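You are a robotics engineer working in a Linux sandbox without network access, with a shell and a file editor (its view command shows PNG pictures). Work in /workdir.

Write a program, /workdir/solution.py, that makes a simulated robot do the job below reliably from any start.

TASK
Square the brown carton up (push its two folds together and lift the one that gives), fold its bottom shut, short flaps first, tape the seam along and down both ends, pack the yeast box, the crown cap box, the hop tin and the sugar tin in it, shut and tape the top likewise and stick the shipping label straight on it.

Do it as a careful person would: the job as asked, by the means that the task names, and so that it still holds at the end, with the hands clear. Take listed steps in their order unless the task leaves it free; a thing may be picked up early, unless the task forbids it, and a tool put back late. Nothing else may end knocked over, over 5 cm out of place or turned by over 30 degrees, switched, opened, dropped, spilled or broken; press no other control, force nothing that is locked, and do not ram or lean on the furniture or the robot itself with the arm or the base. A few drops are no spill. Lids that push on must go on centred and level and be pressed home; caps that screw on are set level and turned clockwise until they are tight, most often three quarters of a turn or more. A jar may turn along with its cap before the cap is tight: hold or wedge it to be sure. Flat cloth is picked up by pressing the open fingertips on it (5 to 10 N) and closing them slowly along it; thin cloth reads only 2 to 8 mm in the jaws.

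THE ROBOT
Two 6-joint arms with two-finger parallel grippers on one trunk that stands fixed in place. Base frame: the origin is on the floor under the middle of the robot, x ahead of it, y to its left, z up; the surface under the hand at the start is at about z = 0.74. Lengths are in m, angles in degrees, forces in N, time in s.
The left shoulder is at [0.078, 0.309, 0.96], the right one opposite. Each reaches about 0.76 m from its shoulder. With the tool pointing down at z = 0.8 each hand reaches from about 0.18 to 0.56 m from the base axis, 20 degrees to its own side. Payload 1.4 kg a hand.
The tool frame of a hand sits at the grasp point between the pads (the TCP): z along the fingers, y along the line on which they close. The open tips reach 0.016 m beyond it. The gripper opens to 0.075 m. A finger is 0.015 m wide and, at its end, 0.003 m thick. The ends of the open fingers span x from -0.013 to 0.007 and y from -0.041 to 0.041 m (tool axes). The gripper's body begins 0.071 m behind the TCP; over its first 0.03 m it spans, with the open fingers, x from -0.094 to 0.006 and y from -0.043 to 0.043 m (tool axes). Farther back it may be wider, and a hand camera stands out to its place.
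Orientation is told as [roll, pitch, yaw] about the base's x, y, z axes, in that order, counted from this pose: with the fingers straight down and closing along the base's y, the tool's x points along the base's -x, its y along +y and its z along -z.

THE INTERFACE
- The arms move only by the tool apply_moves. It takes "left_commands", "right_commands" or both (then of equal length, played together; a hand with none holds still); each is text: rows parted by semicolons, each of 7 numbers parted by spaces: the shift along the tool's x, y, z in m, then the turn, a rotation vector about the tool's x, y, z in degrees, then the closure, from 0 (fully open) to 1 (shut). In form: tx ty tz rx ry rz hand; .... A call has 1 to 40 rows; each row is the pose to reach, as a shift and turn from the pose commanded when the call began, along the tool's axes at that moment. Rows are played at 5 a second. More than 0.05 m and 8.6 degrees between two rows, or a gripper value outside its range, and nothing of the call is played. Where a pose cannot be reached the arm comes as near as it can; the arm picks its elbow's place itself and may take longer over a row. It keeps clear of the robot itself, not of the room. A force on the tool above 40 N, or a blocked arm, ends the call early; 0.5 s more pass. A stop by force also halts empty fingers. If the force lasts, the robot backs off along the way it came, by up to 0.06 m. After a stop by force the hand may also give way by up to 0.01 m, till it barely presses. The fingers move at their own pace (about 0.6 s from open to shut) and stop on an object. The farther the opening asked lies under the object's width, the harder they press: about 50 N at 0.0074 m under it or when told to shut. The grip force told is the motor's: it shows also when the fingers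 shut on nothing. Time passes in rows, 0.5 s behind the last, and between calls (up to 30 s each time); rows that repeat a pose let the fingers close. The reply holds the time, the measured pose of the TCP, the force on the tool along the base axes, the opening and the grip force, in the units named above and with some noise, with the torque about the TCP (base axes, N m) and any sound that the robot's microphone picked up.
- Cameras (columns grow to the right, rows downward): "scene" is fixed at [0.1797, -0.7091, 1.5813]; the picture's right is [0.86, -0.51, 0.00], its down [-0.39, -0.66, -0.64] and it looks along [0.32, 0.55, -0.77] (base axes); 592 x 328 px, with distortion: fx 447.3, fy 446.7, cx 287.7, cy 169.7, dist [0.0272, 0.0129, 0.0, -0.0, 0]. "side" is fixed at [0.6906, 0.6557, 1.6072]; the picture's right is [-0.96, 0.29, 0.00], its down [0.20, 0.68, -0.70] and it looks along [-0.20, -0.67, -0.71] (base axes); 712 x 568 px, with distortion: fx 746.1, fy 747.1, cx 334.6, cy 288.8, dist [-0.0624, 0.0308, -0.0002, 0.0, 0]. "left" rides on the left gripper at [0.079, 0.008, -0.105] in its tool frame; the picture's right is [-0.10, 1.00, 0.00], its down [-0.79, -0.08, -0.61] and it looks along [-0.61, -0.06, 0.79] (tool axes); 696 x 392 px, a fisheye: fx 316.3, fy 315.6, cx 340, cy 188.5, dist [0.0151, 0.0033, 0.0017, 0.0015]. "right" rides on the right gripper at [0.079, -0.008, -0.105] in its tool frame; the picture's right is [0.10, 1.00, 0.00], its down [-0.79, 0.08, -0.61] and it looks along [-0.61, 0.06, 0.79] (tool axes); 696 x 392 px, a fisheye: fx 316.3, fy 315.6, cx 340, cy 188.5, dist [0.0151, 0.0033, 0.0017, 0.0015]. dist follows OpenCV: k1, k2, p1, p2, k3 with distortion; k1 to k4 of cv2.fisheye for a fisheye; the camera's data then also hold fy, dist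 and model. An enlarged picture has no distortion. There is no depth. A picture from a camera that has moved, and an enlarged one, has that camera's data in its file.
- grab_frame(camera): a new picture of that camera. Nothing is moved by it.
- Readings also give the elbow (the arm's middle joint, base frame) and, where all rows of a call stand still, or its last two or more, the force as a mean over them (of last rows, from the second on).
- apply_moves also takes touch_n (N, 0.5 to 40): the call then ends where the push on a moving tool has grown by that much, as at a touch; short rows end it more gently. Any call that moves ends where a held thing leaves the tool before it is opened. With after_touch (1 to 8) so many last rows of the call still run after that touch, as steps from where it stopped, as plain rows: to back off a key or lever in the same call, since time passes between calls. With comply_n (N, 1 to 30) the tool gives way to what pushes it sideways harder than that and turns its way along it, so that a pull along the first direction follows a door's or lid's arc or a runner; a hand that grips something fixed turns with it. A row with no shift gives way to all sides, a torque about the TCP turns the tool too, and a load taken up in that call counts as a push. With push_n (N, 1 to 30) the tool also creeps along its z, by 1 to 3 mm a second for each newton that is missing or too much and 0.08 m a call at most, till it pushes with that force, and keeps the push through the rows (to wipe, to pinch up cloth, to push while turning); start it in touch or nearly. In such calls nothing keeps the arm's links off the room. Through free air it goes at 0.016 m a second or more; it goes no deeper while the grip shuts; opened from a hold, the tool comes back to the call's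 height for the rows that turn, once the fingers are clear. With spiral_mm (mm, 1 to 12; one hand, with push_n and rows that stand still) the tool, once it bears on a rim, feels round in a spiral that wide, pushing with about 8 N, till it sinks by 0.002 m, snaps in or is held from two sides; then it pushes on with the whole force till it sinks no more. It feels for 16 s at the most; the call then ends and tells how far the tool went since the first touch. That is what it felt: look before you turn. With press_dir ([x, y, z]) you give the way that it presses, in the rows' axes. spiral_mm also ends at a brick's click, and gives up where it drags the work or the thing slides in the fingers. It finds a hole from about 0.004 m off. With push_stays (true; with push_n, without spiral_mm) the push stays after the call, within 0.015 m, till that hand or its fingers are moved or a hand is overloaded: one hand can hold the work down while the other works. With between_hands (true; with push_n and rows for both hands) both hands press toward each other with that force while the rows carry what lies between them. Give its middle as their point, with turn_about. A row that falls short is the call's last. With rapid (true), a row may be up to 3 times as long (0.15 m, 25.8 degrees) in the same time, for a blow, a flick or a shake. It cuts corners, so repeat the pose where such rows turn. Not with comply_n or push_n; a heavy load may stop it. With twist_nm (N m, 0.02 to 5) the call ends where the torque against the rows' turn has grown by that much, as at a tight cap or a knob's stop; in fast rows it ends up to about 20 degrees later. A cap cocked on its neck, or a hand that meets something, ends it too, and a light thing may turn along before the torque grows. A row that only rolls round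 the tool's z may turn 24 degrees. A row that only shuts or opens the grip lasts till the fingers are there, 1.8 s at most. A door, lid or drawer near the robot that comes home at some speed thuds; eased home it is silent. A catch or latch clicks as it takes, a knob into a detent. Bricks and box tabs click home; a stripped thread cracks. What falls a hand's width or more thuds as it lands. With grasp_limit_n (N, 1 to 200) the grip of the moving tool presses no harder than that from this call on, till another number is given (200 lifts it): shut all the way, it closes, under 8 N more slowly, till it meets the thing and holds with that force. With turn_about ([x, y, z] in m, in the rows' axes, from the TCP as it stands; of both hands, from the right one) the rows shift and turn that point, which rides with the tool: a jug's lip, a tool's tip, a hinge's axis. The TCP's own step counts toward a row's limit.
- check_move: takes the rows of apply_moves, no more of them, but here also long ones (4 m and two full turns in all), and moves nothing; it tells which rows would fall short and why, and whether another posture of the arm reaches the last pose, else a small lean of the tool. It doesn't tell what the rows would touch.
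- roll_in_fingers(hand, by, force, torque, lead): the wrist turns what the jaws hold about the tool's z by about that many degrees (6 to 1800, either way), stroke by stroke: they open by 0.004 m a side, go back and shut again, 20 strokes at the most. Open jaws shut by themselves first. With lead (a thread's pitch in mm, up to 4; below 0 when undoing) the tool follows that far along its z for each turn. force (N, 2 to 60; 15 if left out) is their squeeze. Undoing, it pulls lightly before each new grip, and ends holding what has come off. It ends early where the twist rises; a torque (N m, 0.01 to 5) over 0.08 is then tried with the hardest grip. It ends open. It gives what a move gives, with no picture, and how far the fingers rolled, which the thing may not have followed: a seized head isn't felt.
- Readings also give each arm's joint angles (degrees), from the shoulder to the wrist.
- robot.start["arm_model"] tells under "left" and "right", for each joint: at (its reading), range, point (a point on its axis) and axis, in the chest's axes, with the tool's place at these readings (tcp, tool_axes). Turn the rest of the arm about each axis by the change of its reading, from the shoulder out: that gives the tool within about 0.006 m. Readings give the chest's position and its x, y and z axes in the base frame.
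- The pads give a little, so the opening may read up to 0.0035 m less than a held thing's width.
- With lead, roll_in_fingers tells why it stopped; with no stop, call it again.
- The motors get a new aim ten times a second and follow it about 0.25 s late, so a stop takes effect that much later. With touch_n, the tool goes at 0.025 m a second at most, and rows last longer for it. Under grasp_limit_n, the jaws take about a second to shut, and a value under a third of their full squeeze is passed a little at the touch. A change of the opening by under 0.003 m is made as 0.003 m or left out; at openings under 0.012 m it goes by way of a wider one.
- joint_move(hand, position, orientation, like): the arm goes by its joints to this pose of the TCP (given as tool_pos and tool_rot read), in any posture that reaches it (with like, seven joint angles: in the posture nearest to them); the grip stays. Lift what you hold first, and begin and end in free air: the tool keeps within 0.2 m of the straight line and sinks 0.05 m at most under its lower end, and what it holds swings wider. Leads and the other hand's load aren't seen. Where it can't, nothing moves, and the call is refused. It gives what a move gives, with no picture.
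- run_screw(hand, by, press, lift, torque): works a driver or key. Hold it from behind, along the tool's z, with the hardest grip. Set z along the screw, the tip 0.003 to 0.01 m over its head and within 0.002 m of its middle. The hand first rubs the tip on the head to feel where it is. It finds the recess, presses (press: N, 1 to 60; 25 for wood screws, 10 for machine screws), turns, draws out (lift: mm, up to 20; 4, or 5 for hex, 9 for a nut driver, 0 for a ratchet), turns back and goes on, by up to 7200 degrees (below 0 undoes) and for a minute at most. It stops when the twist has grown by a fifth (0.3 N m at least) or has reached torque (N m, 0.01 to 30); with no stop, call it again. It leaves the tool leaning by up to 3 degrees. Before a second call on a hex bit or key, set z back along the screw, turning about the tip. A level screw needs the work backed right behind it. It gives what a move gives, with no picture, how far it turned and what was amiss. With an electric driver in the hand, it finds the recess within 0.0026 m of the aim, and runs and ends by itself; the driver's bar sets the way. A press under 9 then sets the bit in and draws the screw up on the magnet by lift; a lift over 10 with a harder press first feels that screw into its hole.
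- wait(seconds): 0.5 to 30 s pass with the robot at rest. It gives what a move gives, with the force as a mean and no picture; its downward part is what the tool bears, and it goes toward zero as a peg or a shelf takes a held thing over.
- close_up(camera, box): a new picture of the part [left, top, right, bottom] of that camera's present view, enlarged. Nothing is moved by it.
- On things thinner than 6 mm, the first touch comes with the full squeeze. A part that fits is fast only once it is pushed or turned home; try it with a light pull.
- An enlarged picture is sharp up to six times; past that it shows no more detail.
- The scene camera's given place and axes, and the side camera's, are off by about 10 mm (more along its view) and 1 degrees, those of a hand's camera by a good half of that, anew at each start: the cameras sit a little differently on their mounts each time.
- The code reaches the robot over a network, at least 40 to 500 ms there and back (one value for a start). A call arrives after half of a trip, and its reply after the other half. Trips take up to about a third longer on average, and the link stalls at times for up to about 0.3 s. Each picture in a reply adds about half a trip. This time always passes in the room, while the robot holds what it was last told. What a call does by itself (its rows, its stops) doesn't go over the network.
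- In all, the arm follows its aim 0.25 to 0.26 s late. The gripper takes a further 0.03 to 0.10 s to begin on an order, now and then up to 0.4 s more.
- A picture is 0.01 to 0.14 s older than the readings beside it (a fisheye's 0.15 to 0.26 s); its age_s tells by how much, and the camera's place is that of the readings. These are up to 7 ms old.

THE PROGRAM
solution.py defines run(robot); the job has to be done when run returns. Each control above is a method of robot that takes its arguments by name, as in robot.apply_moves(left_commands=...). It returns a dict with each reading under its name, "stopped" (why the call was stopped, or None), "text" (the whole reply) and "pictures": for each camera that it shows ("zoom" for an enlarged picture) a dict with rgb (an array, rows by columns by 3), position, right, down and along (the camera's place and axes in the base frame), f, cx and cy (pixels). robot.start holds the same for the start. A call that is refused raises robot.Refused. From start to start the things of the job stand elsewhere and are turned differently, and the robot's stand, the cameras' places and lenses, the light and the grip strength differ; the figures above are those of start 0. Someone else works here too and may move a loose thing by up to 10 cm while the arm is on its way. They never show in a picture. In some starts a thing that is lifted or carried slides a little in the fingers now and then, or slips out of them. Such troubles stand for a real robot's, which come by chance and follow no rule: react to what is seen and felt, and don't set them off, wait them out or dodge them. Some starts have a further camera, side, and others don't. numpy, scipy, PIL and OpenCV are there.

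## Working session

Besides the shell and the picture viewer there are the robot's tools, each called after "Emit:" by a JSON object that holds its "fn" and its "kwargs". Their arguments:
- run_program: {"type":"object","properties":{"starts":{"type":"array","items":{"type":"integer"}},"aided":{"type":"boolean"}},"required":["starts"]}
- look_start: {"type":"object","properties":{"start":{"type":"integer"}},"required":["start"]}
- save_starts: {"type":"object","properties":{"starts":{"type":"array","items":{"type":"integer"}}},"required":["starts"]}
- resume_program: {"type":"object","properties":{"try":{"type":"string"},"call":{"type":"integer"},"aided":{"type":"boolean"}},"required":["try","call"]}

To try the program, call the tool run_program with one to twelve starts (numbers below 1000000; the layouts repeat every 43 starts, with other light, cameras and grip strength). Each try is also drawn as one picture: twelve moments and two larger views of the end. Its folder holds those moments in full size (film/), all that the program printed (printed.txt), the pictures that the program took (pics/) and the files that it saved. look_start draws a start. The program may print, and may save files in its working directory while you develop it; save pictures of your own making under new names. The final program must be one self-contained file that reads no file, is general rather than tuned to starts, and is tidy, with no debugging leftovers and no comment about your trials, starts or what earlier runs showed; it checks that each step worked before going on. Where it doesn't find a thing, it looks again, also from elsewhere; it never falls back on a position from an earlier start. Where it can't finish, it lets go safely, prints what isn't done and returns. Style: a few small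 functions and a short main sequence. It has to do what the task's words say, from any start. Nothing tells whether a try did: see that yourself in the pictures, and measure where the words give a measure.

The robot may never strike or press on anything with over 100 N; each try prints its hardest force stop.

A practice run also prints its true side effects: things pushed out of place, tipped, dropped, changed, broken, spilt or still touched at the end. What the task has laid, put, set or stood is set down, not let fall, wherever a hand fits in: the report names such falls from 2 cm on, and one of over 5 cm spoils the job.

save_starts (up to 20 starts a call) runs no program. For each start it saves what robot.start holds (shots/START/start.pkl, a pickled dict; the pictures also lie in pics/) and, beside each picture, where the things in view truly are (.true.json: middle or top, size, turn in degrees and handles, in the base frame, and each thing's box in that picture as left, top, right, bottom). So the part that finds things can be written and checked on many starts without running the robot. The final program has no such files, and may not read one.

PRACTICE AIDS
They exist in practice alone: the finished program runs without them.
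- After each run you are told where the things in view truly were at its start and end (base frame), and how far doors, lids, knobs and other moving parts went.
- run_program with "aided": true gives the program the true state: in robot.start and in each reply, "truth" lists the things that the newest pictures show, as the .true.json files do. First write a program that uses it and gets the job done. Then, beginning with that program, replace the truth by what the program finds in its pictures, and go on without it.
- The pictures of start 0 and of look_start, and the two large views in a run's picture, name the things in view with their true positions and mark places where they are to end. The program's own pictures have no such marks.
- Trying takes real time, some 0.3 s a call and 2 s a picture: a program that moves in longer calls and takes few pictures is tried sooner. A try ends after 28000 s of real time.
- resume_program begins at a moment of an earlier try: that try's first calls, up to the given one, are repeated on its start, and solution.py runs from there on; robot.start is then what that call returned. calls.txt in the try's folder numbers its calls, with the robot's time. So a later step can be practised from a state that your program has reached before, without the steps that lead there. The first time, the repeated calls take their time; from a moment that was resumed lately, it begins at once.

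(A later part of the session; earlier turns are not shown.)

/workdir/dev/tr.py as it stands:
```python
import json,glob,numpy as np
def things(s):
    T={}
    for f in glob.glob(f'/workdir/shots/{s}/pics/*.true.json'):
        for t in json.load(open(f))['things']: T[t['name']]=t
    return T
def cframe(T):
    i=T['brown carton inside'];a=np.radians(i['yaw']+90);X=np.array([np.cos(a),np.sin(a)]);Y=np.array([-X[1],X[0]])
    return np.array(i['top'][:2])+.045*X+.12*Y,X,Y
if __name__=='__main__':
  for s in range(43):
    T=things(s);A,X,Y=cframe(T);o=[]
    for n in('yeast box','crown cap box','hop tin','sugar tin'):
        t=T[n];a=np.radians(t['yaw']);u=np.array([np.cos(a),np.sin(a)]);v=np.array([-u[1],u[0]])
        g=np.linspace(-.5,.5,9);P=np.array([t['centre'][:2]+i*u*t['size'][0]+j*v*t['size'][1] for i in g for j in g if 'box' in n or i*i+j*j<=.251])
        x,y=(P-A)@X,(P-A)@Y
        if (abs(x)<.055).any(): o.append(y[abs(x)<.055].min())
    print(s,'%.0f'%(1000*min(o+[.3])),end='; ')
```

```bash
cd /workdir; cat src/f_flaps.py src/g_tape.py src/h_pack.py src/y_main.py
```

```text
'## The flaps'
def on_flap(hinge,M,angle): return tip(move(hinge,(0,.066*sin(angle),.066*cos(angle))),M,(0,0,.012))
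def fold(job,hands,start,end,force,back,seconds=8):
    """Push two opposite flaps over with shut fingertips, in step, let the creases set and draw back.

    `hands` gives each arm's hinge and the axes of its tool; the axes may depend on the angle."""
    def at(arm,angle): hinge,M=hands[arm];return on_flap(hinge,M(angle) if callable(M) else M,angle)
    def push(arm,angle,newtons): return arm.loaded(at(arm,angle),newtons*hands[arm][0][:3,:3]@(0,cos(angle),-sin(angle)))
    def reached(arm): return np.arctan2(*move(inv(hands[arm][0])@arm.pose,(0,0,.012))[1:])/DEG
    job.go({arm:[(raised(at(arm,start),.05),1),at(arm,start),at(arm,max(start,-18))] for arm in hands},grasp_limit_n=200);was,more=-99,0
    while more<5 and(behind:=[arm for arm in hands if reached(arm)<end-6]):
        now=np.mean([reached(arm) for arm in behind]);more+=1.5*(now-was<5);was=now;log('   fold',[round(reached(a)) for a in hands],more)
        job.go({arm:push(arm,min(now+22,end),force*np.clip((now+26)/35,.2,1)+more) for arm in behind},speed=.12,hold=1)
    least=min(map(reached,hands));job.wait(seconds);log('   folded',[round(reached(a)) for a in hands]);snap('fold')
    job.go({arm:[at(arm,angle) for angle in np.linspace(reached(arm),back,4)]+[raised(at(arm,back),.05)] for arm in hands},speed=.15)
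    need(least>end-12,'a flap would not fold')
def splay_long_flaps(job):
    """Bend the long flaps a little outward, so that the short ones pass between them."""
    carton=job.inspect()
    hands={arm:(carton.hinge(1-arm.side)@rz(180),carton.frame@leaning(36*arm.side,0,90+90*arm.side)) for arm in job.arms}
    fold(job,hands,-20,35,4.5,-15,.5)
def fold_short_flaps(job):
    carton=job.inspect();frame=carton.frame
    def steep(k): return lambda angle:frame@leaning(k*np.interp(angle,(100,150),(32,22)),0,90+90*k)
    fold(job,{arm:(carton.hinge(2-arm.side),steep(arm.side)) for arm in job.arms},-34,152,4.5,45);carton.values[[5,7]]=95
def turn_carton(job,goal):
    """Bring the open carton to a place, pinched by a long flap."""
    for _ in range(4):
        carton=job.inspect();start=carton.frame;lift=.002 if carton.stance is UPRIGHT else .02
        if all(apart(start,goal)<(.015,5)): return
        way=[raised(between(start,goal,t),lift) for t in np.linspace(0,1,5)]
        flaps=[inv(start)@carton.hinge(i)@rx(-carton.values[4+i]) for i in(0,2)]
        grips=[(arm,flap@tip((.02*np.sign(lean),0,.064),leaning(lean,0,yaw))) for arm in job.arms for flap in flaps for yaw in(0,180) for lean in range(-40,41,10)]
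        arm,grip=max(grips,key=lambda g:g[0].ease(*[raised(F@g[1],z) for F in way[::2] for z in(0,.025)]));log('turn',arm.name,mm(grip[:3,3]),grip[:3,2])
        job.go({arm:[(raised(start@grip,.045),.4),start@grip]},hold=1);need(job.grip(arm)>.001,'a long flap was missed')
        job.go({arm:[F@grip for F in way]+[goal@grip]},speed=.1,spin=30,hold=1)
        job.go({arm:[(None,.4),None,raised(goal@grip,.045)]});carton.values[:3]=*goal[:2,3],heading(goal)%360
    raise Trouble('the carton did not come to its place')
def fold_long_flaps(job):
    """Turn the seam toward the robot and crease the long flaps; they stay about half open."""
    turn_carton(job,job.bench(.44,.03,167));carton=job.carton
    hands={job.left:(carton.hinge(0),carton.frame@leaning(20,-32,180)),job.right:(carton.hinge(2),carton.frame@leaning(15,35,180))}
    fold(job,hands,min(*carton.values[[4,6]],0)-28,86,7,20);carton.values[[4,6]]=53
    need(min(job.inspect().values[[4,6]])>35,'the long flaps did not stay folded')

'## Turning the carton over'
def lay_on_end(job):
    """Squeeze the long walls between the fingertips, which hold only if they stand nearly square, and lay the carton on its end."""
    carton=job.carton;start,end=carton.frame@shift(z=.138),job.bench(.46,0)@shift(z=.124)@ry(90)
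    way=clear_of_table([between(start,end,t) for t in np.linspace(0,1,10)],np.eye(4),[(x,0,z) for x in(-.124,.124) for z in(-.138,.051)],.012)
    def grip(arm,lean,pitch,roll):
        k=arm.side;return tip((0,k*.089,0),ry(-pitch)@axes((0,-k*sin(lean),cos(lean)),(-k,0,0),(0,-k*cos(lean),-sin(lean)))@rz(roll))
    angles=[(lean,pitch,roll) for lean in(10,13,16) for pitch in range(30,91,10) for roll in(0,180)]
    best={arm:max(angles,key=lambda a:min(6,arm.ease(*[P@grip(arm,*a) for P in way],wrist=2))-a[0]/3-a[2]/900) for arm in job.arms};grips={arm:grip(arm,*best[arm]) for arm in job.arms};log('flip',*best.values())
    def squeeze(poses,gap=0,force=0):
        return {arm:[(arm.loaded(P@shift(y=arm.side*gap)@G,P[:3,:3]@(0,-arm.side*force,0)),.15 if arm is job.left else 1) for P in poses] for arm,G in grips.items()}
    job.go(squeeze([raised(start,.06)],.08));job.go(squeeze([start],.02));job.go(squeeze([start]),speed=.06);job.go(squeeze([start],0,8),speed=.06,hold=1);snap('flip')
    job.go(squeeze(way[:2],0,8),speed=.1,spin=25,hold=1);snap('flip')
    job.go(squeeze(way[2:5],0,8),speed=.1,spin=25,hold=1);snap('flip')
    job.go(squeeze(way[5:]+[end],0,8),speed=.1,spin=25,hold=1);snap('flip');job.go(squeeze([end]),speed=.06);job.go(squeeze([end],.05),speed=.1)
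    job.go({arm:shift(-.03,.03*arm.side,.12)@arm.aim for arm in job.arms});carton.stance,carton.values[:3]=ON_END,(*end[:2,3],0)
def set_upright(job):
    """Pinch a long flap and swing the carton from its end on to its taped bottom."""
    arm,carton=job.left,job.carton;goal=job.bench(.39,.04,90);start=carton.frame@ON_END
    grip=shift(0,-.087,LONG_HINGE)@rx(-carton.values[4])@tip((.03,0,.056),ry(22)@DOWN)
    job.go({job.right:mirrored(job.right,.3,.33,.97,0,-25,0),arm:(start@shift(.025,0,.045)@grip,.3)},hold=1);job.go({arm:start@grip},speed=.1,hold=1)
    need(job.grip(arm)>.001,'a long flap was missed');corners=ring(.124,.089,-.053,1)+ring(.124,.089,.136,1)
    way=clear_of_table([between(start@grip,goal@UPRIGHT@grip,t) for t in np.linspace(0,1,13)],grip,corners,.02)
    job.go({arm:way},speed=.12,spin=30,hold=1);job.go({arm:goal@UPRIGHT@grip},speed=.05,hold=1)
    job.go({arm:[(None,.4),None,goal@UPRIGHT@shift(.02,0,.06)@grip]});carton.stance,carton.values[:3]=UPRIGHT,(*goal[:2,3],90)
def turn_over(job):
    carton=job.carton
    if carton.stance is BOTTOM_UP: carton.stance,carton.other_flaps,carton.values[2:]=TOP_DOWN,90,(carton.values[2]-180,180-carton.values[3],0,0,0,0)
    if job.inspect().stance is TOP_DOWN: lay_on_end(job)
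    if job.inspect().stance is ON_END: set_upright(job)
    turn_carton(job,job.bench(.39,.04,90))
'## The tape gun'
'# Two grips on the handle: one suits the gun where it lies at first, the other suits taping.'
FETCHING_GRIP=shift(-.19,.029,-.006)@ry(-35)@DOWN
TAPING_GRIP=shift(-.188,.029,-.004)@ry(-15)@rz(180)@DOWN
def carrying(job,G,force=(0,0,0)):
    """The right hand's aim for the gun to be at G, its roller pushing with that force."""
    return job.right.loaded(G@job.gun.grip,force,G[:3,3],((0,0,Gun.WEIGHT),move(G,Gun.MIDDLE)))
def take_gun(job,grip):
    arm,gun=job.right,job.gun
    job.hover(gun,lambda:{arm:[(M,.2) for M in over(arm,raised(gun.frame@Gun.LYING@grip,.09))]},'right');G=gun.frame@Gun.LYING
    job.go({arm:[raised(G@grip,.03),G@grip]},speed=.08,hold=1);need(.015<job.grip(arm)<.028,'the handle of the tape gun was missed');gun.grip=grip
    snap('gripped','right');job.go({arm:[carrying(job,raised(G,z)) for z in(.01,.1)]},speed=.08,hold=1);snap('lifted','right')
def lay_gun(job,place):
    arm,gun,G=job.right,job.gun,place@Gun.LYING;M=G@gun.grip
    job.go({arm:[carrying(job,raised(G,z)) for z in(.1,.02)]},hold=1);job.go({arm:[carrying(job,G),M]},speed=.05,hold=1)
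    job.go({arm:[(None,.2),None,raised(M,.1)]},hold=1);gun.grip,gun.values=None,np.r_[place[:2,3],heading(place)];job.stayed(gun,'right')
def park_gun(job):
    """Lay the gun where the right hand can take it with either grip, clear of the work."""
    clutter=job.clutter(job.gun,job.carton);rim=((-.294,.018,0),(-.294,.04,0),(-.14,.095,0),(-.07,.1,0),(.012,.03,0),(.012,-.017,0))
    def room(place):
        G=spot(*place)@Gun.LYING;points=move(G,rim);hands=[G@grip for grip in(FETCHING_GRIP,TAPING_GRIP)]
        gaps=job.bench(0,-.225)[1,3]-points[:,1].max(),points[:,1].min()-job.gun_home[1,3]+.085,move(G,Gun.MIDDLE)[0]-job.table.near-.03
        return min(job.right.ease(*hands,*[raised(M,.1) for M in hands])/500,*gaps,distance(np.vstack([points,*[move(M,HAND_POINTS) for M in hands]]),clutter))
    place=max(grid(np.arange(.33,.56,.02),np.arange(-.46,-.24,.02),np.arange(30,91,7.5)),key=room);log('park',place,room(place))
    need(room(place)>0,'there is no room to turn the tape gun');take_gun(job,FETCHING_GRIP);lay_gun(job,spot(*place))
def return_gun(job):
    if any(apart(job.gun.frame,job.gun_home)>(.02,10)): take_gun(job,FETCHING_GRIP);lay_gun(job,job.gun_home)
    need(all(apart(job.gun.frame,job.gun_home)<(.03,15)),'the tape gun is not back in its place')

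'## Taping'
def over_seam(along,z,slope):
    """The gun in the carton's frame: its roller is at that place, and its handle rises at that slope."""
    return shift(along,0,z)@axes((-cos(slope),0,-sin(slope)),(-sin(slope),0,cos(slope)),(0,1,0))
def hold_shut(job):
    """Press both long flaps down with the open fingertips of the left hand."""
    arm,carton=job.left,job.carton
    def press(z,force): return arm.loaded(carton.frame@tip((.075,0,carton.height+z),leaning(35,0,180)),(0,0,-force))
    job.go({arm:[(press(.09,0),.05),press(.055,0)]},hold=1)
    job.go({arm:[(press(.04,4),.05),(press(.028,12),.25),(press(.014,14),.38),(press(0,17),.45)]},speed=.05,hold=2)
    carton.values[[4,6]]=90;job.stayed(carton,'left','scene')
def run_tape(job):
    """Lay one strip up the far end, along the seam and down the near end, and cut it."""
    left,right,F,H=job.left,job.right,job.carton.frame,job.carton.height;low=H-.044
    def gun(along,z,slope,ahead=0,down=0): return carrying(job,F@over_seam(along,z,slope),F[:3,:3]@(ahead,0,-down))
    def roller(): return(inv(F)@right.pose@inv(job.gun.grip))[:3,3]
    def roll(*way,speed=.05,hold=1):
        job.heard=[];job.go({right:[gun(*point) for point in way]},speed=speed,hold=hold);log('   roller',mm(roller()-(0,0,H)),job.heard);return job.heard
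    aside=shift(0,-.1,.02)@F@over_seam(-.17,H+.01,85);lying=job.gun.frame@Gun.LYING;halfway=placed((.45,-.22,TABLE+H+.075),between(lying,aside,.5))
    job.go({right:[carrying(job,halfway),carrying(job,aside),gun(-.165,H,85),gun(-.16,low,85)]},hold=1);snap('far','right');snap('far','left')
    roll((-.125,low,85));wall=roller()[0]
    heard=roll((wall,low,85,4),(wall,low,85,8),hold=2)+roll((wall,H,85,8))
    need(heard.count('rip')>1,'the tape did not stick to the far end')
    roll((wall,H,83),(wall-.005,H+.025,80),(-.1,H+.025,80),(-.1,H,80),speed=.08);top=roller()[2]
    roll((-.1,top,80,1,4),(-.09,top,80,1,8),(-.06,top,80,1,8),hold=2);snap('top')
    beside=F@tip((0,-.068,H),leaning(8,-18,180))
    job.go({left:[left.pose,shift(-.01,.01,.02)@left.pose]},speed=.08);job.go({left:(shift(*F[:3,:3]@(.06,-.02,.03))@beside,1)})
    job.go({left:[raised(beside,.02),beside,left.loaded(beside,(0,0,-14))]},speed=.1,hold=1)
    need('rip' in roll((.03,top,55,1,8),(.11,top,40,1,8),speed=.06),'the tape did not stick to the seam')
    heard=roll((.115,top,38),(.15,top+.003,35),(.15,H-.012,35),speed=.08)+roll((.125,H-.012,35));wall=roller()[0]
    job.go({right:gun(wall,H-.015,35,-5),left:left.loaded(beside,F[:3,:3]@(3,0,-18))},speed=.06,hold=1)
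    heard+=roll((wall,H-.02,35,-9),(wall,low,35,-9),speed=.04,hold=2);snap('near')
    for slope in(44,52,60):
        if 'snap' in roll((wall,low,slope,-8,1),speed=.04,hold=2): break
    job.go({right:[gun(.145,low,55),gun(.18,H+.04,55)],left:left.loaded(beside,(0,0,-15))},speed=.1)
    job.go({right:[carrying(job,F@shift(y=.16)@over_seam(.1,H+.06,55)),carrying(job,halfway)]})
    job.go({left:[left.pose,shift(0,.02,.05)@left.pose]})
def check_tape(job):
    """The seam and the near end have to be more orange than the card beside them."""
    carton=job.carton;F,H=carton.frame,carton.height
    job.go({job.left:(F@tip((.15,-.02,H+.07),leaning(30,-10,180)),0)},hold=1);job.stayed(carton,'left','scene');view,=job.look('left')
    strip=np.array([(x,0,H) for x in np.linspace(-.11,.11,8)]+[(.124,0,H-z) for z in(.012,.03)])
    middle,sides=([view.see('warmth',move(carton.frame,strip+(0,k*y,0))) for k in(1,-1)] for y in(.01,.045))
    log('tape',np.mean(middle,0)-np.mean(sides,0));need(min(np.mean(middle,0)-np.mean(sides,0))>.04,'the tape does not lie all along the seam')
def tape_seam(job):
    if abs(job.gun.values[2]-heading(job.gun_home))<15: park_gun(job)
    job.inspect();hold_shut(job);take_gun(job,TAPING_GRIP);run_tape(job);lay_gun(job,job.gun.frame);check_tape(job)
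'## Packing'
def pack_one(job,good):
    """Lower a good into its slot between the standing flaps."""
    arm,carton=job.left,job.inspect();grip=take(job,good,UPRIGHT_GRIP);y,floor=SLOTS[good.name];height=grip[2,3]
    def at(x,y,z,pitch=0): return carton.frame@shift(x,y,z+height)@ry(pitch)@rz(180)@DOWN
    way=[at(-.015,0,.215,10),at(-.008,0,.17,5),at(0,y/2,.1),at(0,y,floor+.045)]
    job.go({arm:[raised(arm.aim,.07),at(.24,.02,.215,15),way[0]]},hold=1);job.go({arm:way[1:]},speed=.12,hold=1)
    need(arm.gap>.03,f'the {good.name} slipped');job.go({arm:at(0,y,floor+.001)},speed=.06,hold=2);job.loose.remove(good)
    job.go({arm:(None,1-(2*good.half[1]+.012)/.075)},hold=2,grasp_limit_n=200);job.go({arm:way[::-1]},speed=.15,hold=1);snap('packed','left')
def pack(job):
    for good in job.goods:
        if good in job.loose: pack_one(job,good)

'## The label'
def stick_label(job):
    """Peel the label off by its free end, lay it beside the tape, along the seam, and press it down."""
    arm,label,carton=job.right,job.label,job.inspect();place=carton.frame@shift(0,-.044,carton.height)@rz(180)
    def pinch(frame,angles,x,z): return frame@tip((x,0,z),rz(angles[0])@ry(-angles[1])@rz(90)@DOWN)
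    def comfort(angles): return min(10,arm.ease(pinch(label.frame,angles,-.04,Label.HEIGHT),pinch(place,angles,-.04,0),pinch(place,angles,-.09,.07)))-abs(angles[0])/5-abs(angles[1]-62)/2
    angles=max(((yaw,pitch) for yaw in range(-30,31,10) for pitch in(56,62,68)),key=comfort);log('label',angles,comfort(angles))
    def at_feeder(x,z): return pinch(label.frame,angles,x,Label.HEIGHT+z)
    def at_carton(x,z): return pinch(place,angles,x,z)
    def press(x,z,force=0): return arm.loaded(place@tip((x,0,z),rz(55)@ry(-10)@DOWN),(0,0,-force))
    job.go({job.left:mirrored(job.left,.33,.42,1.,0,-20,0)});job.hover(label,lambda:{arm:(at_feeder(-.11,.05),.55)},'right')
    job.go({arm:[at_feeder(-.08,0),at_feeder(-.04,0)]},speed=.06,hold=1);snap('pinch',at=label.frame[:3,3]+(0,0,.07),rad=.12);log('gap',job.grip(arm))
    job.go({arm:[at_feeder(-.06,.012),at_feeder(-.1,.06)]},speed=.04)
    job.go({arm:[at_feeder(-.14,.14),at_carton(-.02,.1),at_carton(-.02,.08)]},hold=1);snap('hanging','right')
    job.go({arm:[at_carton(*point) for point in((-.02,.05),(-.03,.035),(-.038,.012),(-.038,-.005))]},speed=.04,hold=2)
    job.go({arm:[at_carton(-.038,.012),(at_carton(-.038,.016),.85)]},speed=.04,hold=3)
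    job.go({arm:[at_carton(-.07,.025),at_carton(-.09,.07)]},speed=.04);job.go({arm:(press(.02,.06),1)})
    for x in(.02,-.04):
        job.go({arm:[press(x,.03),press(x,0),press(x,0,8)]},speed=.07,hold=2);job.go({arm:[press(x,0),press(x,.03)]},speed=.1)
    job.go({arm:press(-.04,.08)});job.watch()
'## The job'
STEPS=(('looking round',survey),('making room',clear_bench),('squaring the carton up',square_up),
    ('opening the long bottom flaps out',splay_long_flaps),('folding the short bottom flaps',fold_short_flaps),('folding the long bottom flaps',fold_long_flaps),('taping the bottom',tape_seam),
    ('turning the carton over',turn_over),('opening the long top flaps out',splay_long_flaps),('packing',pack),
    ('folding the short top flaps',fold_short_flaps),('folding the long top flaps',fold_long_flaps),('taping the top',tape_seam),
    ('putting the tape gun back',return_gun),('sticking the label on',stick_label))
def let_go(job):
    """Set down whatever the hands hold, and stand them aside."""
    if job.gun.grip is not None and job.right.gap>.012: lay_gun(job,job.gun.frame)
    job.gun.grip=None
    for arm in job.arms:
        if arm.closure==1 and arm.gap>.02: job.go({arm:raised(arm.aim,TABLE+.01-arm.aim[2,3])},touch_n=10)
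    job.go({arm:[(arm.pose,min(arm.closure,max(0,.8-arm.gap/.075))),None] for arm in job.arms},speed=.1,hold=1,grasp_limit_n=200)
    job.go({arm:[M,raised(M,max(.02,1.04-M[2,3]))] for arm in job.arms for M in [raised(arm.aim@shift(z=-.03),.02)]},speed=.12)
    for arm in job.arms: job.jump(arm,mirrored(arm,*WATCH))
def recover(job):
    let_go(job)
    if job.gun_home is not None: find_all(job,look_round(job,OVERLOOK))
def attempt(job,step,tries=None):
    tries=int(TRIES)
    """Do a step; after trouble, let go, look round and begin it again."""
    for again in range(tries):
        try:
            if again: recover(job)
            step(job);return True
        except Trouble as trouble: log('TROUBLE',trouble);snap('trouble')
    return False
def give_up(job,todo): pass
```

```bash
cd /workdir; cat src/z_dev.py; cat lg.sh; ./lg.sh '064_start28' 'STEP 6' | tail -60
```

```text
# ---------------- development harness (not part of the final program)
import pickle,base64,zlib,time,traceback
from PIL import Image
np.set_printoptions(precision=3,suppress=True,linewidth=250)
class Dev: gauge=None;agree=[];t=0;n=0;k=0;truth={};job=None;step='';file=open('log.txt','a');dry=False
def log(*a): Dev.file.write('[%d %.0fs] '%(Dev.n,Dev.t)+' '.join(str(x) for x in a)+'\n');Dev.file.flush()
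def mm(v): return '('+' '.join('%d'%round(x*1000) for x in v)+')'
class Spy:
    def __init__(s,robot): s.robot=robot;s.start=robot.start;s.Refused=robot.Refused
    def __getattr__(s,name):
        def call(**kw):
            r=getattr(s.robot,name)(**kw);Dev.n+=1;Dev.t=r.get('time_s',Dev.t);Dev.last=r
            for t in r.get('truth',[]): Dev.truth[t['name']]=dict(t,n=Dev.n)
            return r
        return call
def true_of(name,key='centre'):
    t=Dev.truth.get(name);return t and t.get(key)
def flaps(r): return ' '.join('%s%.0f'%(''.join(w[0] for w in t['name'].split()[2:]),t['now']) for t in sorted(r.get('truth',[]),key=lambda t:t['name']) if 'now' in t and(abs(t['now'])>1.5))
def snap(tag='',cam='side',at=None,rad=.25):
    "debug picture"
    if Dev.dry or not SNAPS: return
    if cam not in Dev.cams: cam='scene'
    if at is None and cam=='side': at=(.42,0,.85);rad=.36
    if at is None: r=Dev.job.robot.grab_frame(camera=cam)
    else:
        p=Dev.cams[cam];d=np.asarray(at)-p['position'];z=d@p['along'];H,W=p['shape'][:2]
        u=p['cx']+p['f']*(d@p['right'])/z;v=p['cy']+p['f']*(d@p['down'])/z;k=p['f']*rad/z
        r=Dev.job.robot.close_up(camera=cam,box=[int(x) for x in(max(0,u-k),max(0,v-k*.7),min(W,u+k),min(H,v+k*.7))])
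    Dev.k+=1;n='s%03d_%s_%s'%(Dev.n,Dev.step,tag);Image.fromarray(list(r['pictures'].values())[0]['rgb']).save(n+'.jpg',quality=88);log('   snap',n,flaps(r))
_play=Body.play
def play(self,tracks,**o):
    try: _play(self,tracks,**o)
    finally:
        r=Dev.last;ex=[l for l in r['text'].split('\n') if not re.match(r'(time_s|stops so far|left_|right_|chest|(left|right) joints allow|truth|$)',l)]
        log('  play',len(next(iter(tracks.values()))),o or '',*['%s %s e%s %.0fdeg F%s g%.1f q%s'%(a.name[0].upper(),mm(a.pose[:3,3]),mm(a.reading[:3,3]-a.sent[:3,3]),apart(a.reading,a.sent)[1],mm(np.array(r.get(a.name+'_mean force',r[a.name+'_contact_force']))/1000),a.gap*1000,mm(a.q/DEG/1000)) for a in tracks],*ex)
Body.play=play
_View=View.__init__
def view_init(s,picture,pose,arm=None,q=None):
    _View(s,picture,pose,arm,q);s.picture=picture
    if Dev.job and not Dev.dry:
        s.n=Dev.n;n='v%03d_%s'%(Dev.n,arm.name if arm else 'scene');Image.fromarray(picture['rgb']).save(n+'.png',compress_level=1)
        pickle.dump(dict(p={k:v for k,v in picture.items() if k!='rgb'},pose=pose,q=s.q,arm=arm and arm.name,step=Dev.step,truth=Dev.last.get('truth'),tools=[a.pose for a in Dev.job.arms]),open(n+'.pkl','wb'))
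View.__init__=view_init
def freeze(job):
    import io
    f=io.BytesIO();P=pickle.Pickler(f);names={id(v):k for k,v in globals().items() if isinstance(v,type) or k in('FLAT','BOTTOM_UP','TOP_DOWN','ON_END','UPRIGHT')};names[id(job.robot)]='robot'
    P.persistent_id=lambda o:names.get(id(o)) if names.get(id(o)) in('robot','FLAT','BOTTOM_UP','TOP_DOWN','ON_END','UPRIGHT','Job','Arm','Carton','Good','Gun','Label','Table') else None
    P.dump(job);return f.getvalue()
def thaw(data,robot=None):
    import io
    U=pickle.Unpickler(io.BytesIO(data));U.persistent_load=lambda k:robot if k=='robot' else globals()[k];return U.load()
def checkpoint(index,name):
    job=Dev.job;job.wait(.5);pickle.dump((index,freeze(job),Dev.n,Dev.cams,Dev.gauge),open('ck_%s.pkl'%name,'wb'));log('CHECKPOINT',name,Dev.n)
def truly(thing):
    "true values of a thing, from the pictures of the last few calls"
    T={k:t for k,t in Dev.truth.items() if t['n']>Dev.n-(30 if Dev.step=='survey' else 3)}
    def true(name,off=(0,0,0),a=0):
        t=T.get(name)
        return t and np.r_[move(spot(*t['centre'][:2],t['yaw']+a),off)[:2],t['yaw']+a]
    if isinstance(thing,Gun): return true('red tape gun',(.141,-.046,0))
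    if isinstance(thing,Label): return true('shipping label',a=90)
    if isinstance(thing,Good): return true(thing.name)
    if thing.stance is FLAT: return true('brown carton',(0,-.085,0),90)
    a,b=T.get('brown carton'),T.get('brown carton back wall')
    if a and b: return np.r_[np.add(a['centre'],b['centre'])[:2]/2,a['yaw']]
_find=Thing.find;_fit=fit
def fit(*a,**k): r=_fit(*a,**k);Dev.agree.append(round(float(r[2]),2));return r
def find(thing,views,table=None):
    Dev.agree=[];was=None if thing.values is None else thing.values.copy();ok=_find(thing,views,table);t=truly(thing)
    if ok and t is not None and Dev.gauge is None: Dev.gauge=thing.values[:2]-t[:2]
    log('  find',thing.name,Dev.agree[:1] if ok and len(Dev.agree)>1 else Dev.agree,'%.2f'%ok,ok and '%s %s'%(mm(thing.values[:2]),mm(thing.values[2:]/1000)),'moved',ok and was is not None and mm(thing.values[:2]-was[:2]),'ERR' if ok and t is not None else '',*([mm(thing.values[:2]-t[:2]-Dev.gauge),'%.0f'%wrap(thing.values[2]-t[2],180)] if ok and t is not None else []),
        flaps({'truth':[t for t in Dev.truth.values() if t['n']>Dev.n-3]}) if isinstance(thing,Carton) and thing.stance is not FLAT else '')
    for v in views:
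        if hasattr(v,'n') and len(views)<4: pickle.dump((thing.name,was,thing.values,getattr(thing,'stance',None),getattr(thing,'other_flaps',None)),open('f%03d.pkl'%Dev.n,'wb'))
    return ok
Thing.find=find
def run(robot):
    robot=Spy(robot);first=0
    if STATE:
        first,d,Dev.n,Dev.cams,Dev.gauge=pickle.loads(zlib.decompress(base64.b64decode(STATE)));job=thaw(d,robot)
    else: job=Job(robot);Dev.cams={k:dict({a:b for a,b in p.items() if a!='rgb'},shape=p['rgb'].shape) for k,p in robot.start['pictures'].items()}
    Dev.job=job
    try:
        for i,(what,step) in enumerate(STEPS):
            if i<first: continue
            Dev.step=step.__name__;Dev.i=i;log('STEP',i,Dev.step);t=time.process_time();ok=attempt(job,step);log('cpu %.0f'%(time.process_time()-t))
            if not ok: log('GAVE UP',Dev.step);snap('gaveup');give_up(job,[w for w,_ in STEPS[i:]]);return
            if i==0: log('table',np.array(job.table))
            checkpoint(i+1,'%02d_%s'%(i,Dev.step));snap('end')
            if i==STOP: break
        log('DONE')
    except Exception:
        log('CRASH',traceback.format_exc())
        if Dev.dry: raise
#!/bin/bash
# lg.sh RUNGLOB [from-step-regex] [p] : log without plays (p: with plays)
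for d in $(ls -d /workdir/runs/$1); do echo "== $d"; sed -n "/${2:-STEP 1}/,\$p" $d/log.txt | sed -E 's/ q\([^)]*\)//g; s/  */ /g' | if [ -z "$3" ]; then grep -vE '\] play|\] cpu|CHECKP' | sed -E 's/ [0-9]+s\]/]/; s/ find / /; s/ moved / mv/' | cut -c1-300; else cut -c1-300; fi; done
[248] snap s248_tape_seam_far bbf90 bw92 fbf90 ftf2 lbf96 lw88 rbf95
[249] roller (-143 -4 -17) []
[250] roller (-157 -10 -33) ['rip']
[251] roller (-153 -17 -3) ['rip']
[252] roller (-190 2 61) ['rip']
[253] roller (-48 5 56) ['snap']
[254] snap s254_tape_seam_top bbf90 bw92 fbf90 ftf2 lbf96 lw88 rbf95
[258] roller (154 52 -40) []
[258] TROUBLE the tape did not stick to the seam
[259] snap s259_tape_seam_trouble bbf90 bw92 fbf54 lbf96 lw88 rbf95 rw88
[263] tape gun [0.4] 0.44 (532 -416) (43) mv(1 -6) ERR (0 -2) -0 
[280] carton [0.67] 0.75 (484 -22) (166 92 53 95 55 93) mv(2 4) ERR (1 1) -0 bbf53 bw92 fbf53 lbf96 lw88 rbf95
[280] tape gun [0.66] 0.69 (534 -413) (43) mv(2 3) ERR (2 2) 0 
[280] label [0.96] 0.96 (682 -379) (-22) mv(0 -2) ERR (2 1) 0 
[280] yeast box [0.76] 0.76 (456 255) (268) mv(1 0) ERR (0 2) -1 
[280] crown cap box [0.84] 0.84 (391 357) (0) mv(1 0) ERR (-1 1) -0 
[280] hop tin [0.88] 0.88 (495 359) (0) mv(2 1) ERR (-1 1) 88 
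[280] sugar tin [0.71] 0.71 (370 270) (0) mv(3 0) ERR (-1 1) -27 
[283] carton [0.74] 0.74 (484 -26) (165 92 53 95 57 93) mv(0 -4) ERR (2 -3) -1 bbf53 bw92 fbf53 lbf96 lw88 rbf95
[287] carton [0.66] 0.66 (479 -27) (166 92 93 95 91 91) mv(-5 -1) ERR (-1 -2) -0 bbf90 bw92 fbf90 ftf2 lbf96 lw88 rbf95
[289] tape gun [0.4] 0.40 (534 -417) (42) mv(0 -4) ERR (1 -2) -1 
[292] snap s292_tape_seam_gripped bbf90 bw92 fbf90 ftf2 lbf96 lw88 rbf95
[294] snap s294_tape_seam_lifted bbf90 bw92 fbf90 ftf2 lbf96 lw88 rbf95
[297] snap s297_tape_seam_far bbf90 bw92 fbf90 ftf2 lbf96 lw88 rbf95
[298] snap s298_tape_seam_far bbf90 bw92 fbf90 ftf2 lbf96 lw88 rbf95
[299] roller (-148 -3 -23) []
[300] roller (-148 -14 -28) ['rip']
[301] roller (-151 -21 10) ['rip', 'rip']
[302] roller (-123 -18 77) ['rip', 'rip']
[303] roller (-25 20 33) []
[304] snap s304_tape_seam_top bbf90 bw92 fbf90 ftf3 lbf96 lw88 rbf95
[308] roller (154 43 -18) ['snap']
[308] TROUBLE the tape did not stick to the seam
[309] snap s309_tape_seam_trouble bbf90 bw92 fbf90 lbf96 lw88 rbf95 rw88
[313] tape gun [0.4] 0.40 (534 -418) (42) mv(0 -1) ERR (1 1) 0 
[330] carton [0.72] 0.72 (483 -19) (166 93 91 95 95 87) mv(4 7) ERR (2 2) -0 bbf90 bw92 fbf90 lbf96 lw88 rbf95
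[330] tape gun [0.68] 0.69 (536 -418) (42) mv(2 0) ERR (3 1) 0 
[330] label [0.96] 0.96 (682 -379) (-22) mv(0 0) ERR (2 1) 0 
[330] yeast box [0.78] 0.78 (456 255) (269) mv(0 0) ERR (0 2) -0 
[330] crown cap box [0.84] 0.84 (391 357) (0) mv(0 0) ERR (-1 1) 0 
[330] hop tin [0.89] 0.89 (495 360) (0) mv(0 0) ERR (-1 2) 88 
[330] sugar tin [0.71] 0.71 (370 270) (0) mv(0 0) ERR (-1 1) -27 
[333] carton [0.82] 0.82 (483 -21) (165 92 89 95 101 86) mv(0 -2) ERR (2 0) -1 bbf90 bw92 fbf90 lbf96 lw88 rbf95
[337] carton [0.64] 0.67 (479 -22) (165 91 90 95 91 83) mv(-5 0) ERR (-1 2) -1 bbf90 bw92 fbf90 ftf2 lbf96 lw88 rbf95
[339] tape gun [0.41] 0.41 (534 -422) (42) mv(-2 -4) ERR (1 -3) -0 
[342] snap s342_tape_seam_gripped bbf90 bw92 fbf90 ftf3 lbf96 lw88 rbf95
[344] snap s344_tape_seam_lifted bbf90 bw92 fbf90 ftf3 lbf96 lw88 rbf95
[347] snap s347_tape_seam_far bbf90 bw92 fbf90 ftf3 lbf96 lw88 rbf95
[348] snap s348_tape_seam_far bbf90 bw92 fbf90 ftf3 lbf96 lw88 rbf95
[349] roller (-142 2 -29) []
[350] roller (-111 6 -80) ['rip']
[351] roller (-163 -18 20) ['rip']
[352] roller (-137 -22 96) ['rip']
[353] roller (-25 21 41) ['rip']
[354] snap s354_tape_seam_top bbf90 bw92 fbf90 ftf3 lbf96 lw88 rbf95
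[358] roller (149 50 -4) ['snap']
[358] TROUBLE the tape did not stick to the seam
[359] snap s359_tape_seam_trouble bbf90 bw92 fbf90 lbf96 lw88 rbf95 rw88
[359] GAVE UP tape_seam
[360] snap s360_tape_seam_gaveup bbf90 bw92 fbf90 lbf96 lw88 rbf95 rw88
```

```bash
cd /workdir; ./lg.sh '065_*' 'STEP 11' p | tail -20; ls runs/065_start12 | tail -40; cat mont.py; cat dry.py
```

```text
== /workdir/runs/065_start12
[349 655s] STEP 11 fold_long_flaps
[350 658s] play 8 L (292 260 1066) e(2 0 -3) 0deg F(0 0 -1) g74.7 R (289 -259 1068) e(-1 1 -2) 0deg F(0 0 0) g75.0
[353 658s] find carton [0.78] 0.78 (395 34) (89 87 -12 102 -6 100) moved (1 -1) ERR (3 1) -1 btf-16 bw92 ftf-16 lbf90 ltf96 lw88 rtf96 rw88
[353 658s] turn left (30 94 180) [-0.643 -0.075 -0.762]
[354 662s] play 8 L (305 58 940) e(5 -8 20) 3deg F(0 2 10) g44.7
[355 663s] play 3 {'grasp_limit_n': 200} L (302 61 929) e(2 -4 10) 2deg F(0 0 4) g0.0
[355 663s] TROUBLE a long flap was missed
[356 663s] snap s356_fold_long_flaps_trouble bbf90 btf-14 bw92 ftf-16 lbf90 ltf95 lw88 rtf96 rw88
[356 663s] cpu 0
[356 663s] GAVE UP fold_long_flaps
[357 663s] snap s357_fold_long_flaps_gaveup bbf90 btf-14 bw92 ftf-16 lbf90 ltf95 lw88 rtf96 rw88
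v277_scene.pkl
v277_scene.png
v279_left.pkl
v279_left.png
v289_left.pkl
v289_left.png
v290_right.pkl
v290_right.png
v291_scene.pkl
v291_scene.png
v293_left.pkl
v293_left.png
v303_left.pkl
v303_left.png
v304_right.pkl
v304_right.png
v305_scene.pkl
v305_scene.png
v307_left.pkl
v307_left.png
v317_left.pkl
v317_left.png
v318_right.pkl
v318_right.png
v319_scene.pkl
v319_scene.png
v321_left.pkl
v321_left.png
v333_left.pkl
v333_left.png
v334_right.pkl
v334_right.png
v335_scene.pkl
v335_scene.png
v351_left.pkl
v351_left.png
v352_right.pkl
v352_right.png
v353_scene.pkl
v353_scene.png
import sys
from PIL import Image,ImageDraw
def mont(files,cols=3,w=600,out='/workdir/m.png',label=True):
    ims=[Image.open(f).convert('RGB') for f in files]
    ims=[i.resize((int(i.width*k),int(i.height*k)),Image.LANCZOS) for i in ims for k in [min(w/i.width,.8*w/i.height)]]
    hs=[max(i.height for i in ims[a:a+cols]) for a in range(0,len(ims),cols)]
    W=Image.new('RGB',(w*cols,sum(hs)))
    for k,(i,f) in enumerate(zip(ims,files)):
        if label: ImageDraw.Draw(i).text((3,3),f.split('/')[-1],fill='yellow')
        W.paste(i,((k%cols)*w,sum(hs[:k//cols])))
    W.save(out)
if __name__=='__main__':
    mont(sys.argv[3:],int(sys.argv[1]),int(sys.argv[2]))
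"""kinematic dry run of solution.py: python3 dry.py START[,START..|all] [v] [look]"""
import sys,pickle,os,re,numpy as np
sys.path.insert(0,'/workdir/dev')
import tr
LI,SX,SF,SM,BEAM=pickle.load(open('/workdir/dev/spheres.pkl','rb'))
os.makedirs('/tmp/dry',exist_ok=True);os.chdir('/tmp/dry')
SRC=compile(open('/workdir/solution.py').read(),'/workdir/solution.py','exec')
ALL=pickle.load(open('/workdir/layouts.pkl','rb'))
def one(start):
    open('log.txt','w').close();N={'__name__':'sol'};exec(SRC,N);Dev=N['Dev'];Dev.dry=True
    chain,solve,inv,shift,turn,DEG,unit,spot,move,apart=(N[k] for k in 'chain solve inv shift turn DEG unit spot move apart'.split())
    st=pickle.load(open(f'/workdir/shots/{start}/start.pkl','rb'));W=ALL[start];out={}
    def warn(kind,value,*more):
        k=('%d%s'%(Dev.i,Dev.step[:6]),kind)
        if k not in out or value<out[k][0]: out[k]=(value,'#%d'%(Dev.n+1),*more)
    def spheres(side,q,c):
        M,P,A=chain(side,q);F=[];T=lambda p,R:np.r_[np.c_[R,p],[[0,0,0,1]]]
        for i in(1,2):
            x=unit(P[i+1]-P[i]);F.append(T(P[i],np.c_[x,A[1],np.cross(x,A[1])]))
        F+=[T(P[4],np.c_[A[4],A[1],np.cross(A[4],A[1])]),T(P[5],np.c_[A[4],np.cross(A[5],A[4]),A[5]]),M]
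        F=np.array(F)[LI];x=SX[:,:3]+(1-c)*SF[:,None]*(0,.0375,0)
        return np.einsum('nij,nj->ni',F[:,:3,:3],x)+F[:,:3,3]
    class Fake:
        class Refused(Exception): pass
        start=st;t=0
        def __init__(s): s.m={n:[N['Arm'](n,k,st).reading,0] for n,k in(('left',1),('right',-1))}
        def reply(s):
            r=dict(text='',stopped=None,time_s=s.t)
            for n,(M,g) in s.m.items():
                q=solve(1 if n=='left' else -1,M)
                r.update({n+'_tool_pos':M[:3,3],n+'_tool_rot':N['Rotation'].from_matrix((M@N['DOWN'])[:3,:3]).as_euler('xyz',degrees=True),n+'_joint angles':np.insert(q/DEG,2,0),n+'_contact_force':[0,0,0],n+'_finger_gap':max(.003,.075*(1-g))})
            return r
        def apply_moves(s,**kw):
            Q={};TR={n:[s.m[n][0]] for n in s.m}
            for n,side in(('left',1),('right',-1)):
                c,g=s.m[n];Q[n]=[spheres(side,solve(side,c),g)];was=c
                for x in kw.get(n+'_commands','').split(';'):
                    if not x: continue
                    x=np.array(x.split(),float);M=c@shift(*x[:3])@turn(x[3:6]*DEG);q=solve(side,M);d=apart(was,M);was=M
                    if d[0]>.05 or d[1]>8.6: warn(n+' ROW TOO LONG',-1,d)
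                    e=np.minimum(q-N['LIMITS'][:,0],N['LIMITS'][:,1]-q)/DEG
                    if e.min()<0: warn(n+' limit',round(e.min()),'j%d'%(e.argmin()+1))
                    if apart(chain(side,q)[0],M)[0]>.002: warn(n+' TOO FAR',-1)
                    Q[n].append(spheres(side,q,x[6]));TR[n].append(M);s.m[n]=[M,x[6]]
            rows=max(map(len,Q.values()))-1
            for i in range(1,rows+1):
                P={n:Q[n][min(i,len(Q[n])-1)] for n in Q}
                g=np.linalg.norm(P['left'][:,None]-P['right'][None],axis=2)-SX[:,3][:,None]-SX[:,3]-SM
                if g.min()<.015: warn('arms',round(g.min()*1000),i,tuple(map(int,np.unravel_index(g.argmin(),g.shape))))
                for n,a in P.items():
                    if len(Q[n])==1: continue
                    b=(np.linalg.norm(np.maximum(np.c_[a[:,0]-.173,a[:,2]-.852],0),axis=1)-SX[:,3])[3:].min();t=(a[:,2]-SX[:,3]-.74)[:20].min()
                    if b<.01: warn(n+' beam',round(b*1000),i)
                    if t<.008: warn(n+' table',round(t*1000),i)
                    for name,(poses,half) in N['obstacles'](Dev.job,W).items():
                        d=np.abs(np.einsum('nmi,mij->nmj',a[:,None]-poses[:,:3,3],poses[:,:3,:3]))-half
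                        d=(np.linalg.norm(np.maximum(d,0),axis=2)+np.minimum(d.max(2),0)-SX[:,3:4])[SF==0]
                        if d.min()<.002: warn(n+' '+name,round(d.min()*1000),i,tuple(map(int,np.unravel_index(d.argmin(),d.shape))))
                if Dev.job.gun.grip is not None:
                    G=Dev.job.right.true(solve(-1,TR['right'][min(i,len(TR['right'])-1)]))@inv(Dev.job.gun.grip);pts=move(G,[(-.104+.053*np.cos(a),.056+.053*np.sin(a),z) for a in np.arange(0,6.3,.5) for z in(-.024,.024)]+[(-.294,.029,0),(-.25,.029,0)])
                    for name,shape in N['obstacles'](Dev.job,W).items():
                        d=N['distance'](pts,shape)
                        if d<.01: warn('gun-'+name,round(d*1000),i)
                    g=(np.linalg.norm(P['left'][:,None]-pts[None],axis=2)-SX[:,3:4]).min()
                    if g<.01: warn('gun-left',round(g*1000),i)
            s.t+=rows/5+.7;return s.reply()
        def wait(s,seconds): s.t+=seconds;return s.reply()
        def joint_move(s,hand,position,orientation,like=None):
            s.m[hand][0]=shift(*position)@turn(N['Rotation'].from_euler('xyz',orientation,degrees=True).as_rotvec())@N['DOWN'];s.t+=2;return s.reply()
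        def grab_frame(s,camera): s.t+=.4;return dict(text='',pictures={camera:st['pictures'][camera]})
    joints=N['Arm'].joints;order=N['Arm'].order
    def checked(arm,M):
        d=apart(arm.true(joints(arm,M)),M)
        if d[0]>.002 or d[1]>3: warn(arm.name+' clamp',-round(d[1]),'%dmm'%(d[0]*1000),M[:3,3].round(2),(joints(arm,M)/DEG).round().astype(int))
        return order(arm,M)
    N['Arm'].order=checked
    exec(open('/workdir/stubs.py').read(),dict(N=N,W=W,warn=warn,np=np,LOOK='look' in sys.argv))
    f=Fake()
    try: N['run'](f)
    except Exception as e:
        if 'v' in sys.argv: raise
        warn('CRASH',repr(e))
    print('start %d: %d calls %.0f s'%(start,Dev.n,f.t),'' if 'v' in sys.argv else '| '.join('%s %s %s'%(*k,v[0]) for k,v in out.items()))
    if 'v' in sys.argv:
        for k,v in out.items(): print('  ',*k,*v)
if __name__=='__main__':
    import warnings;warnings.simplefilter('ignore')
    for s in range(43) if sys.argv[1]=='all' else map(int,sys.argv[1].split(',')): one(s)
```

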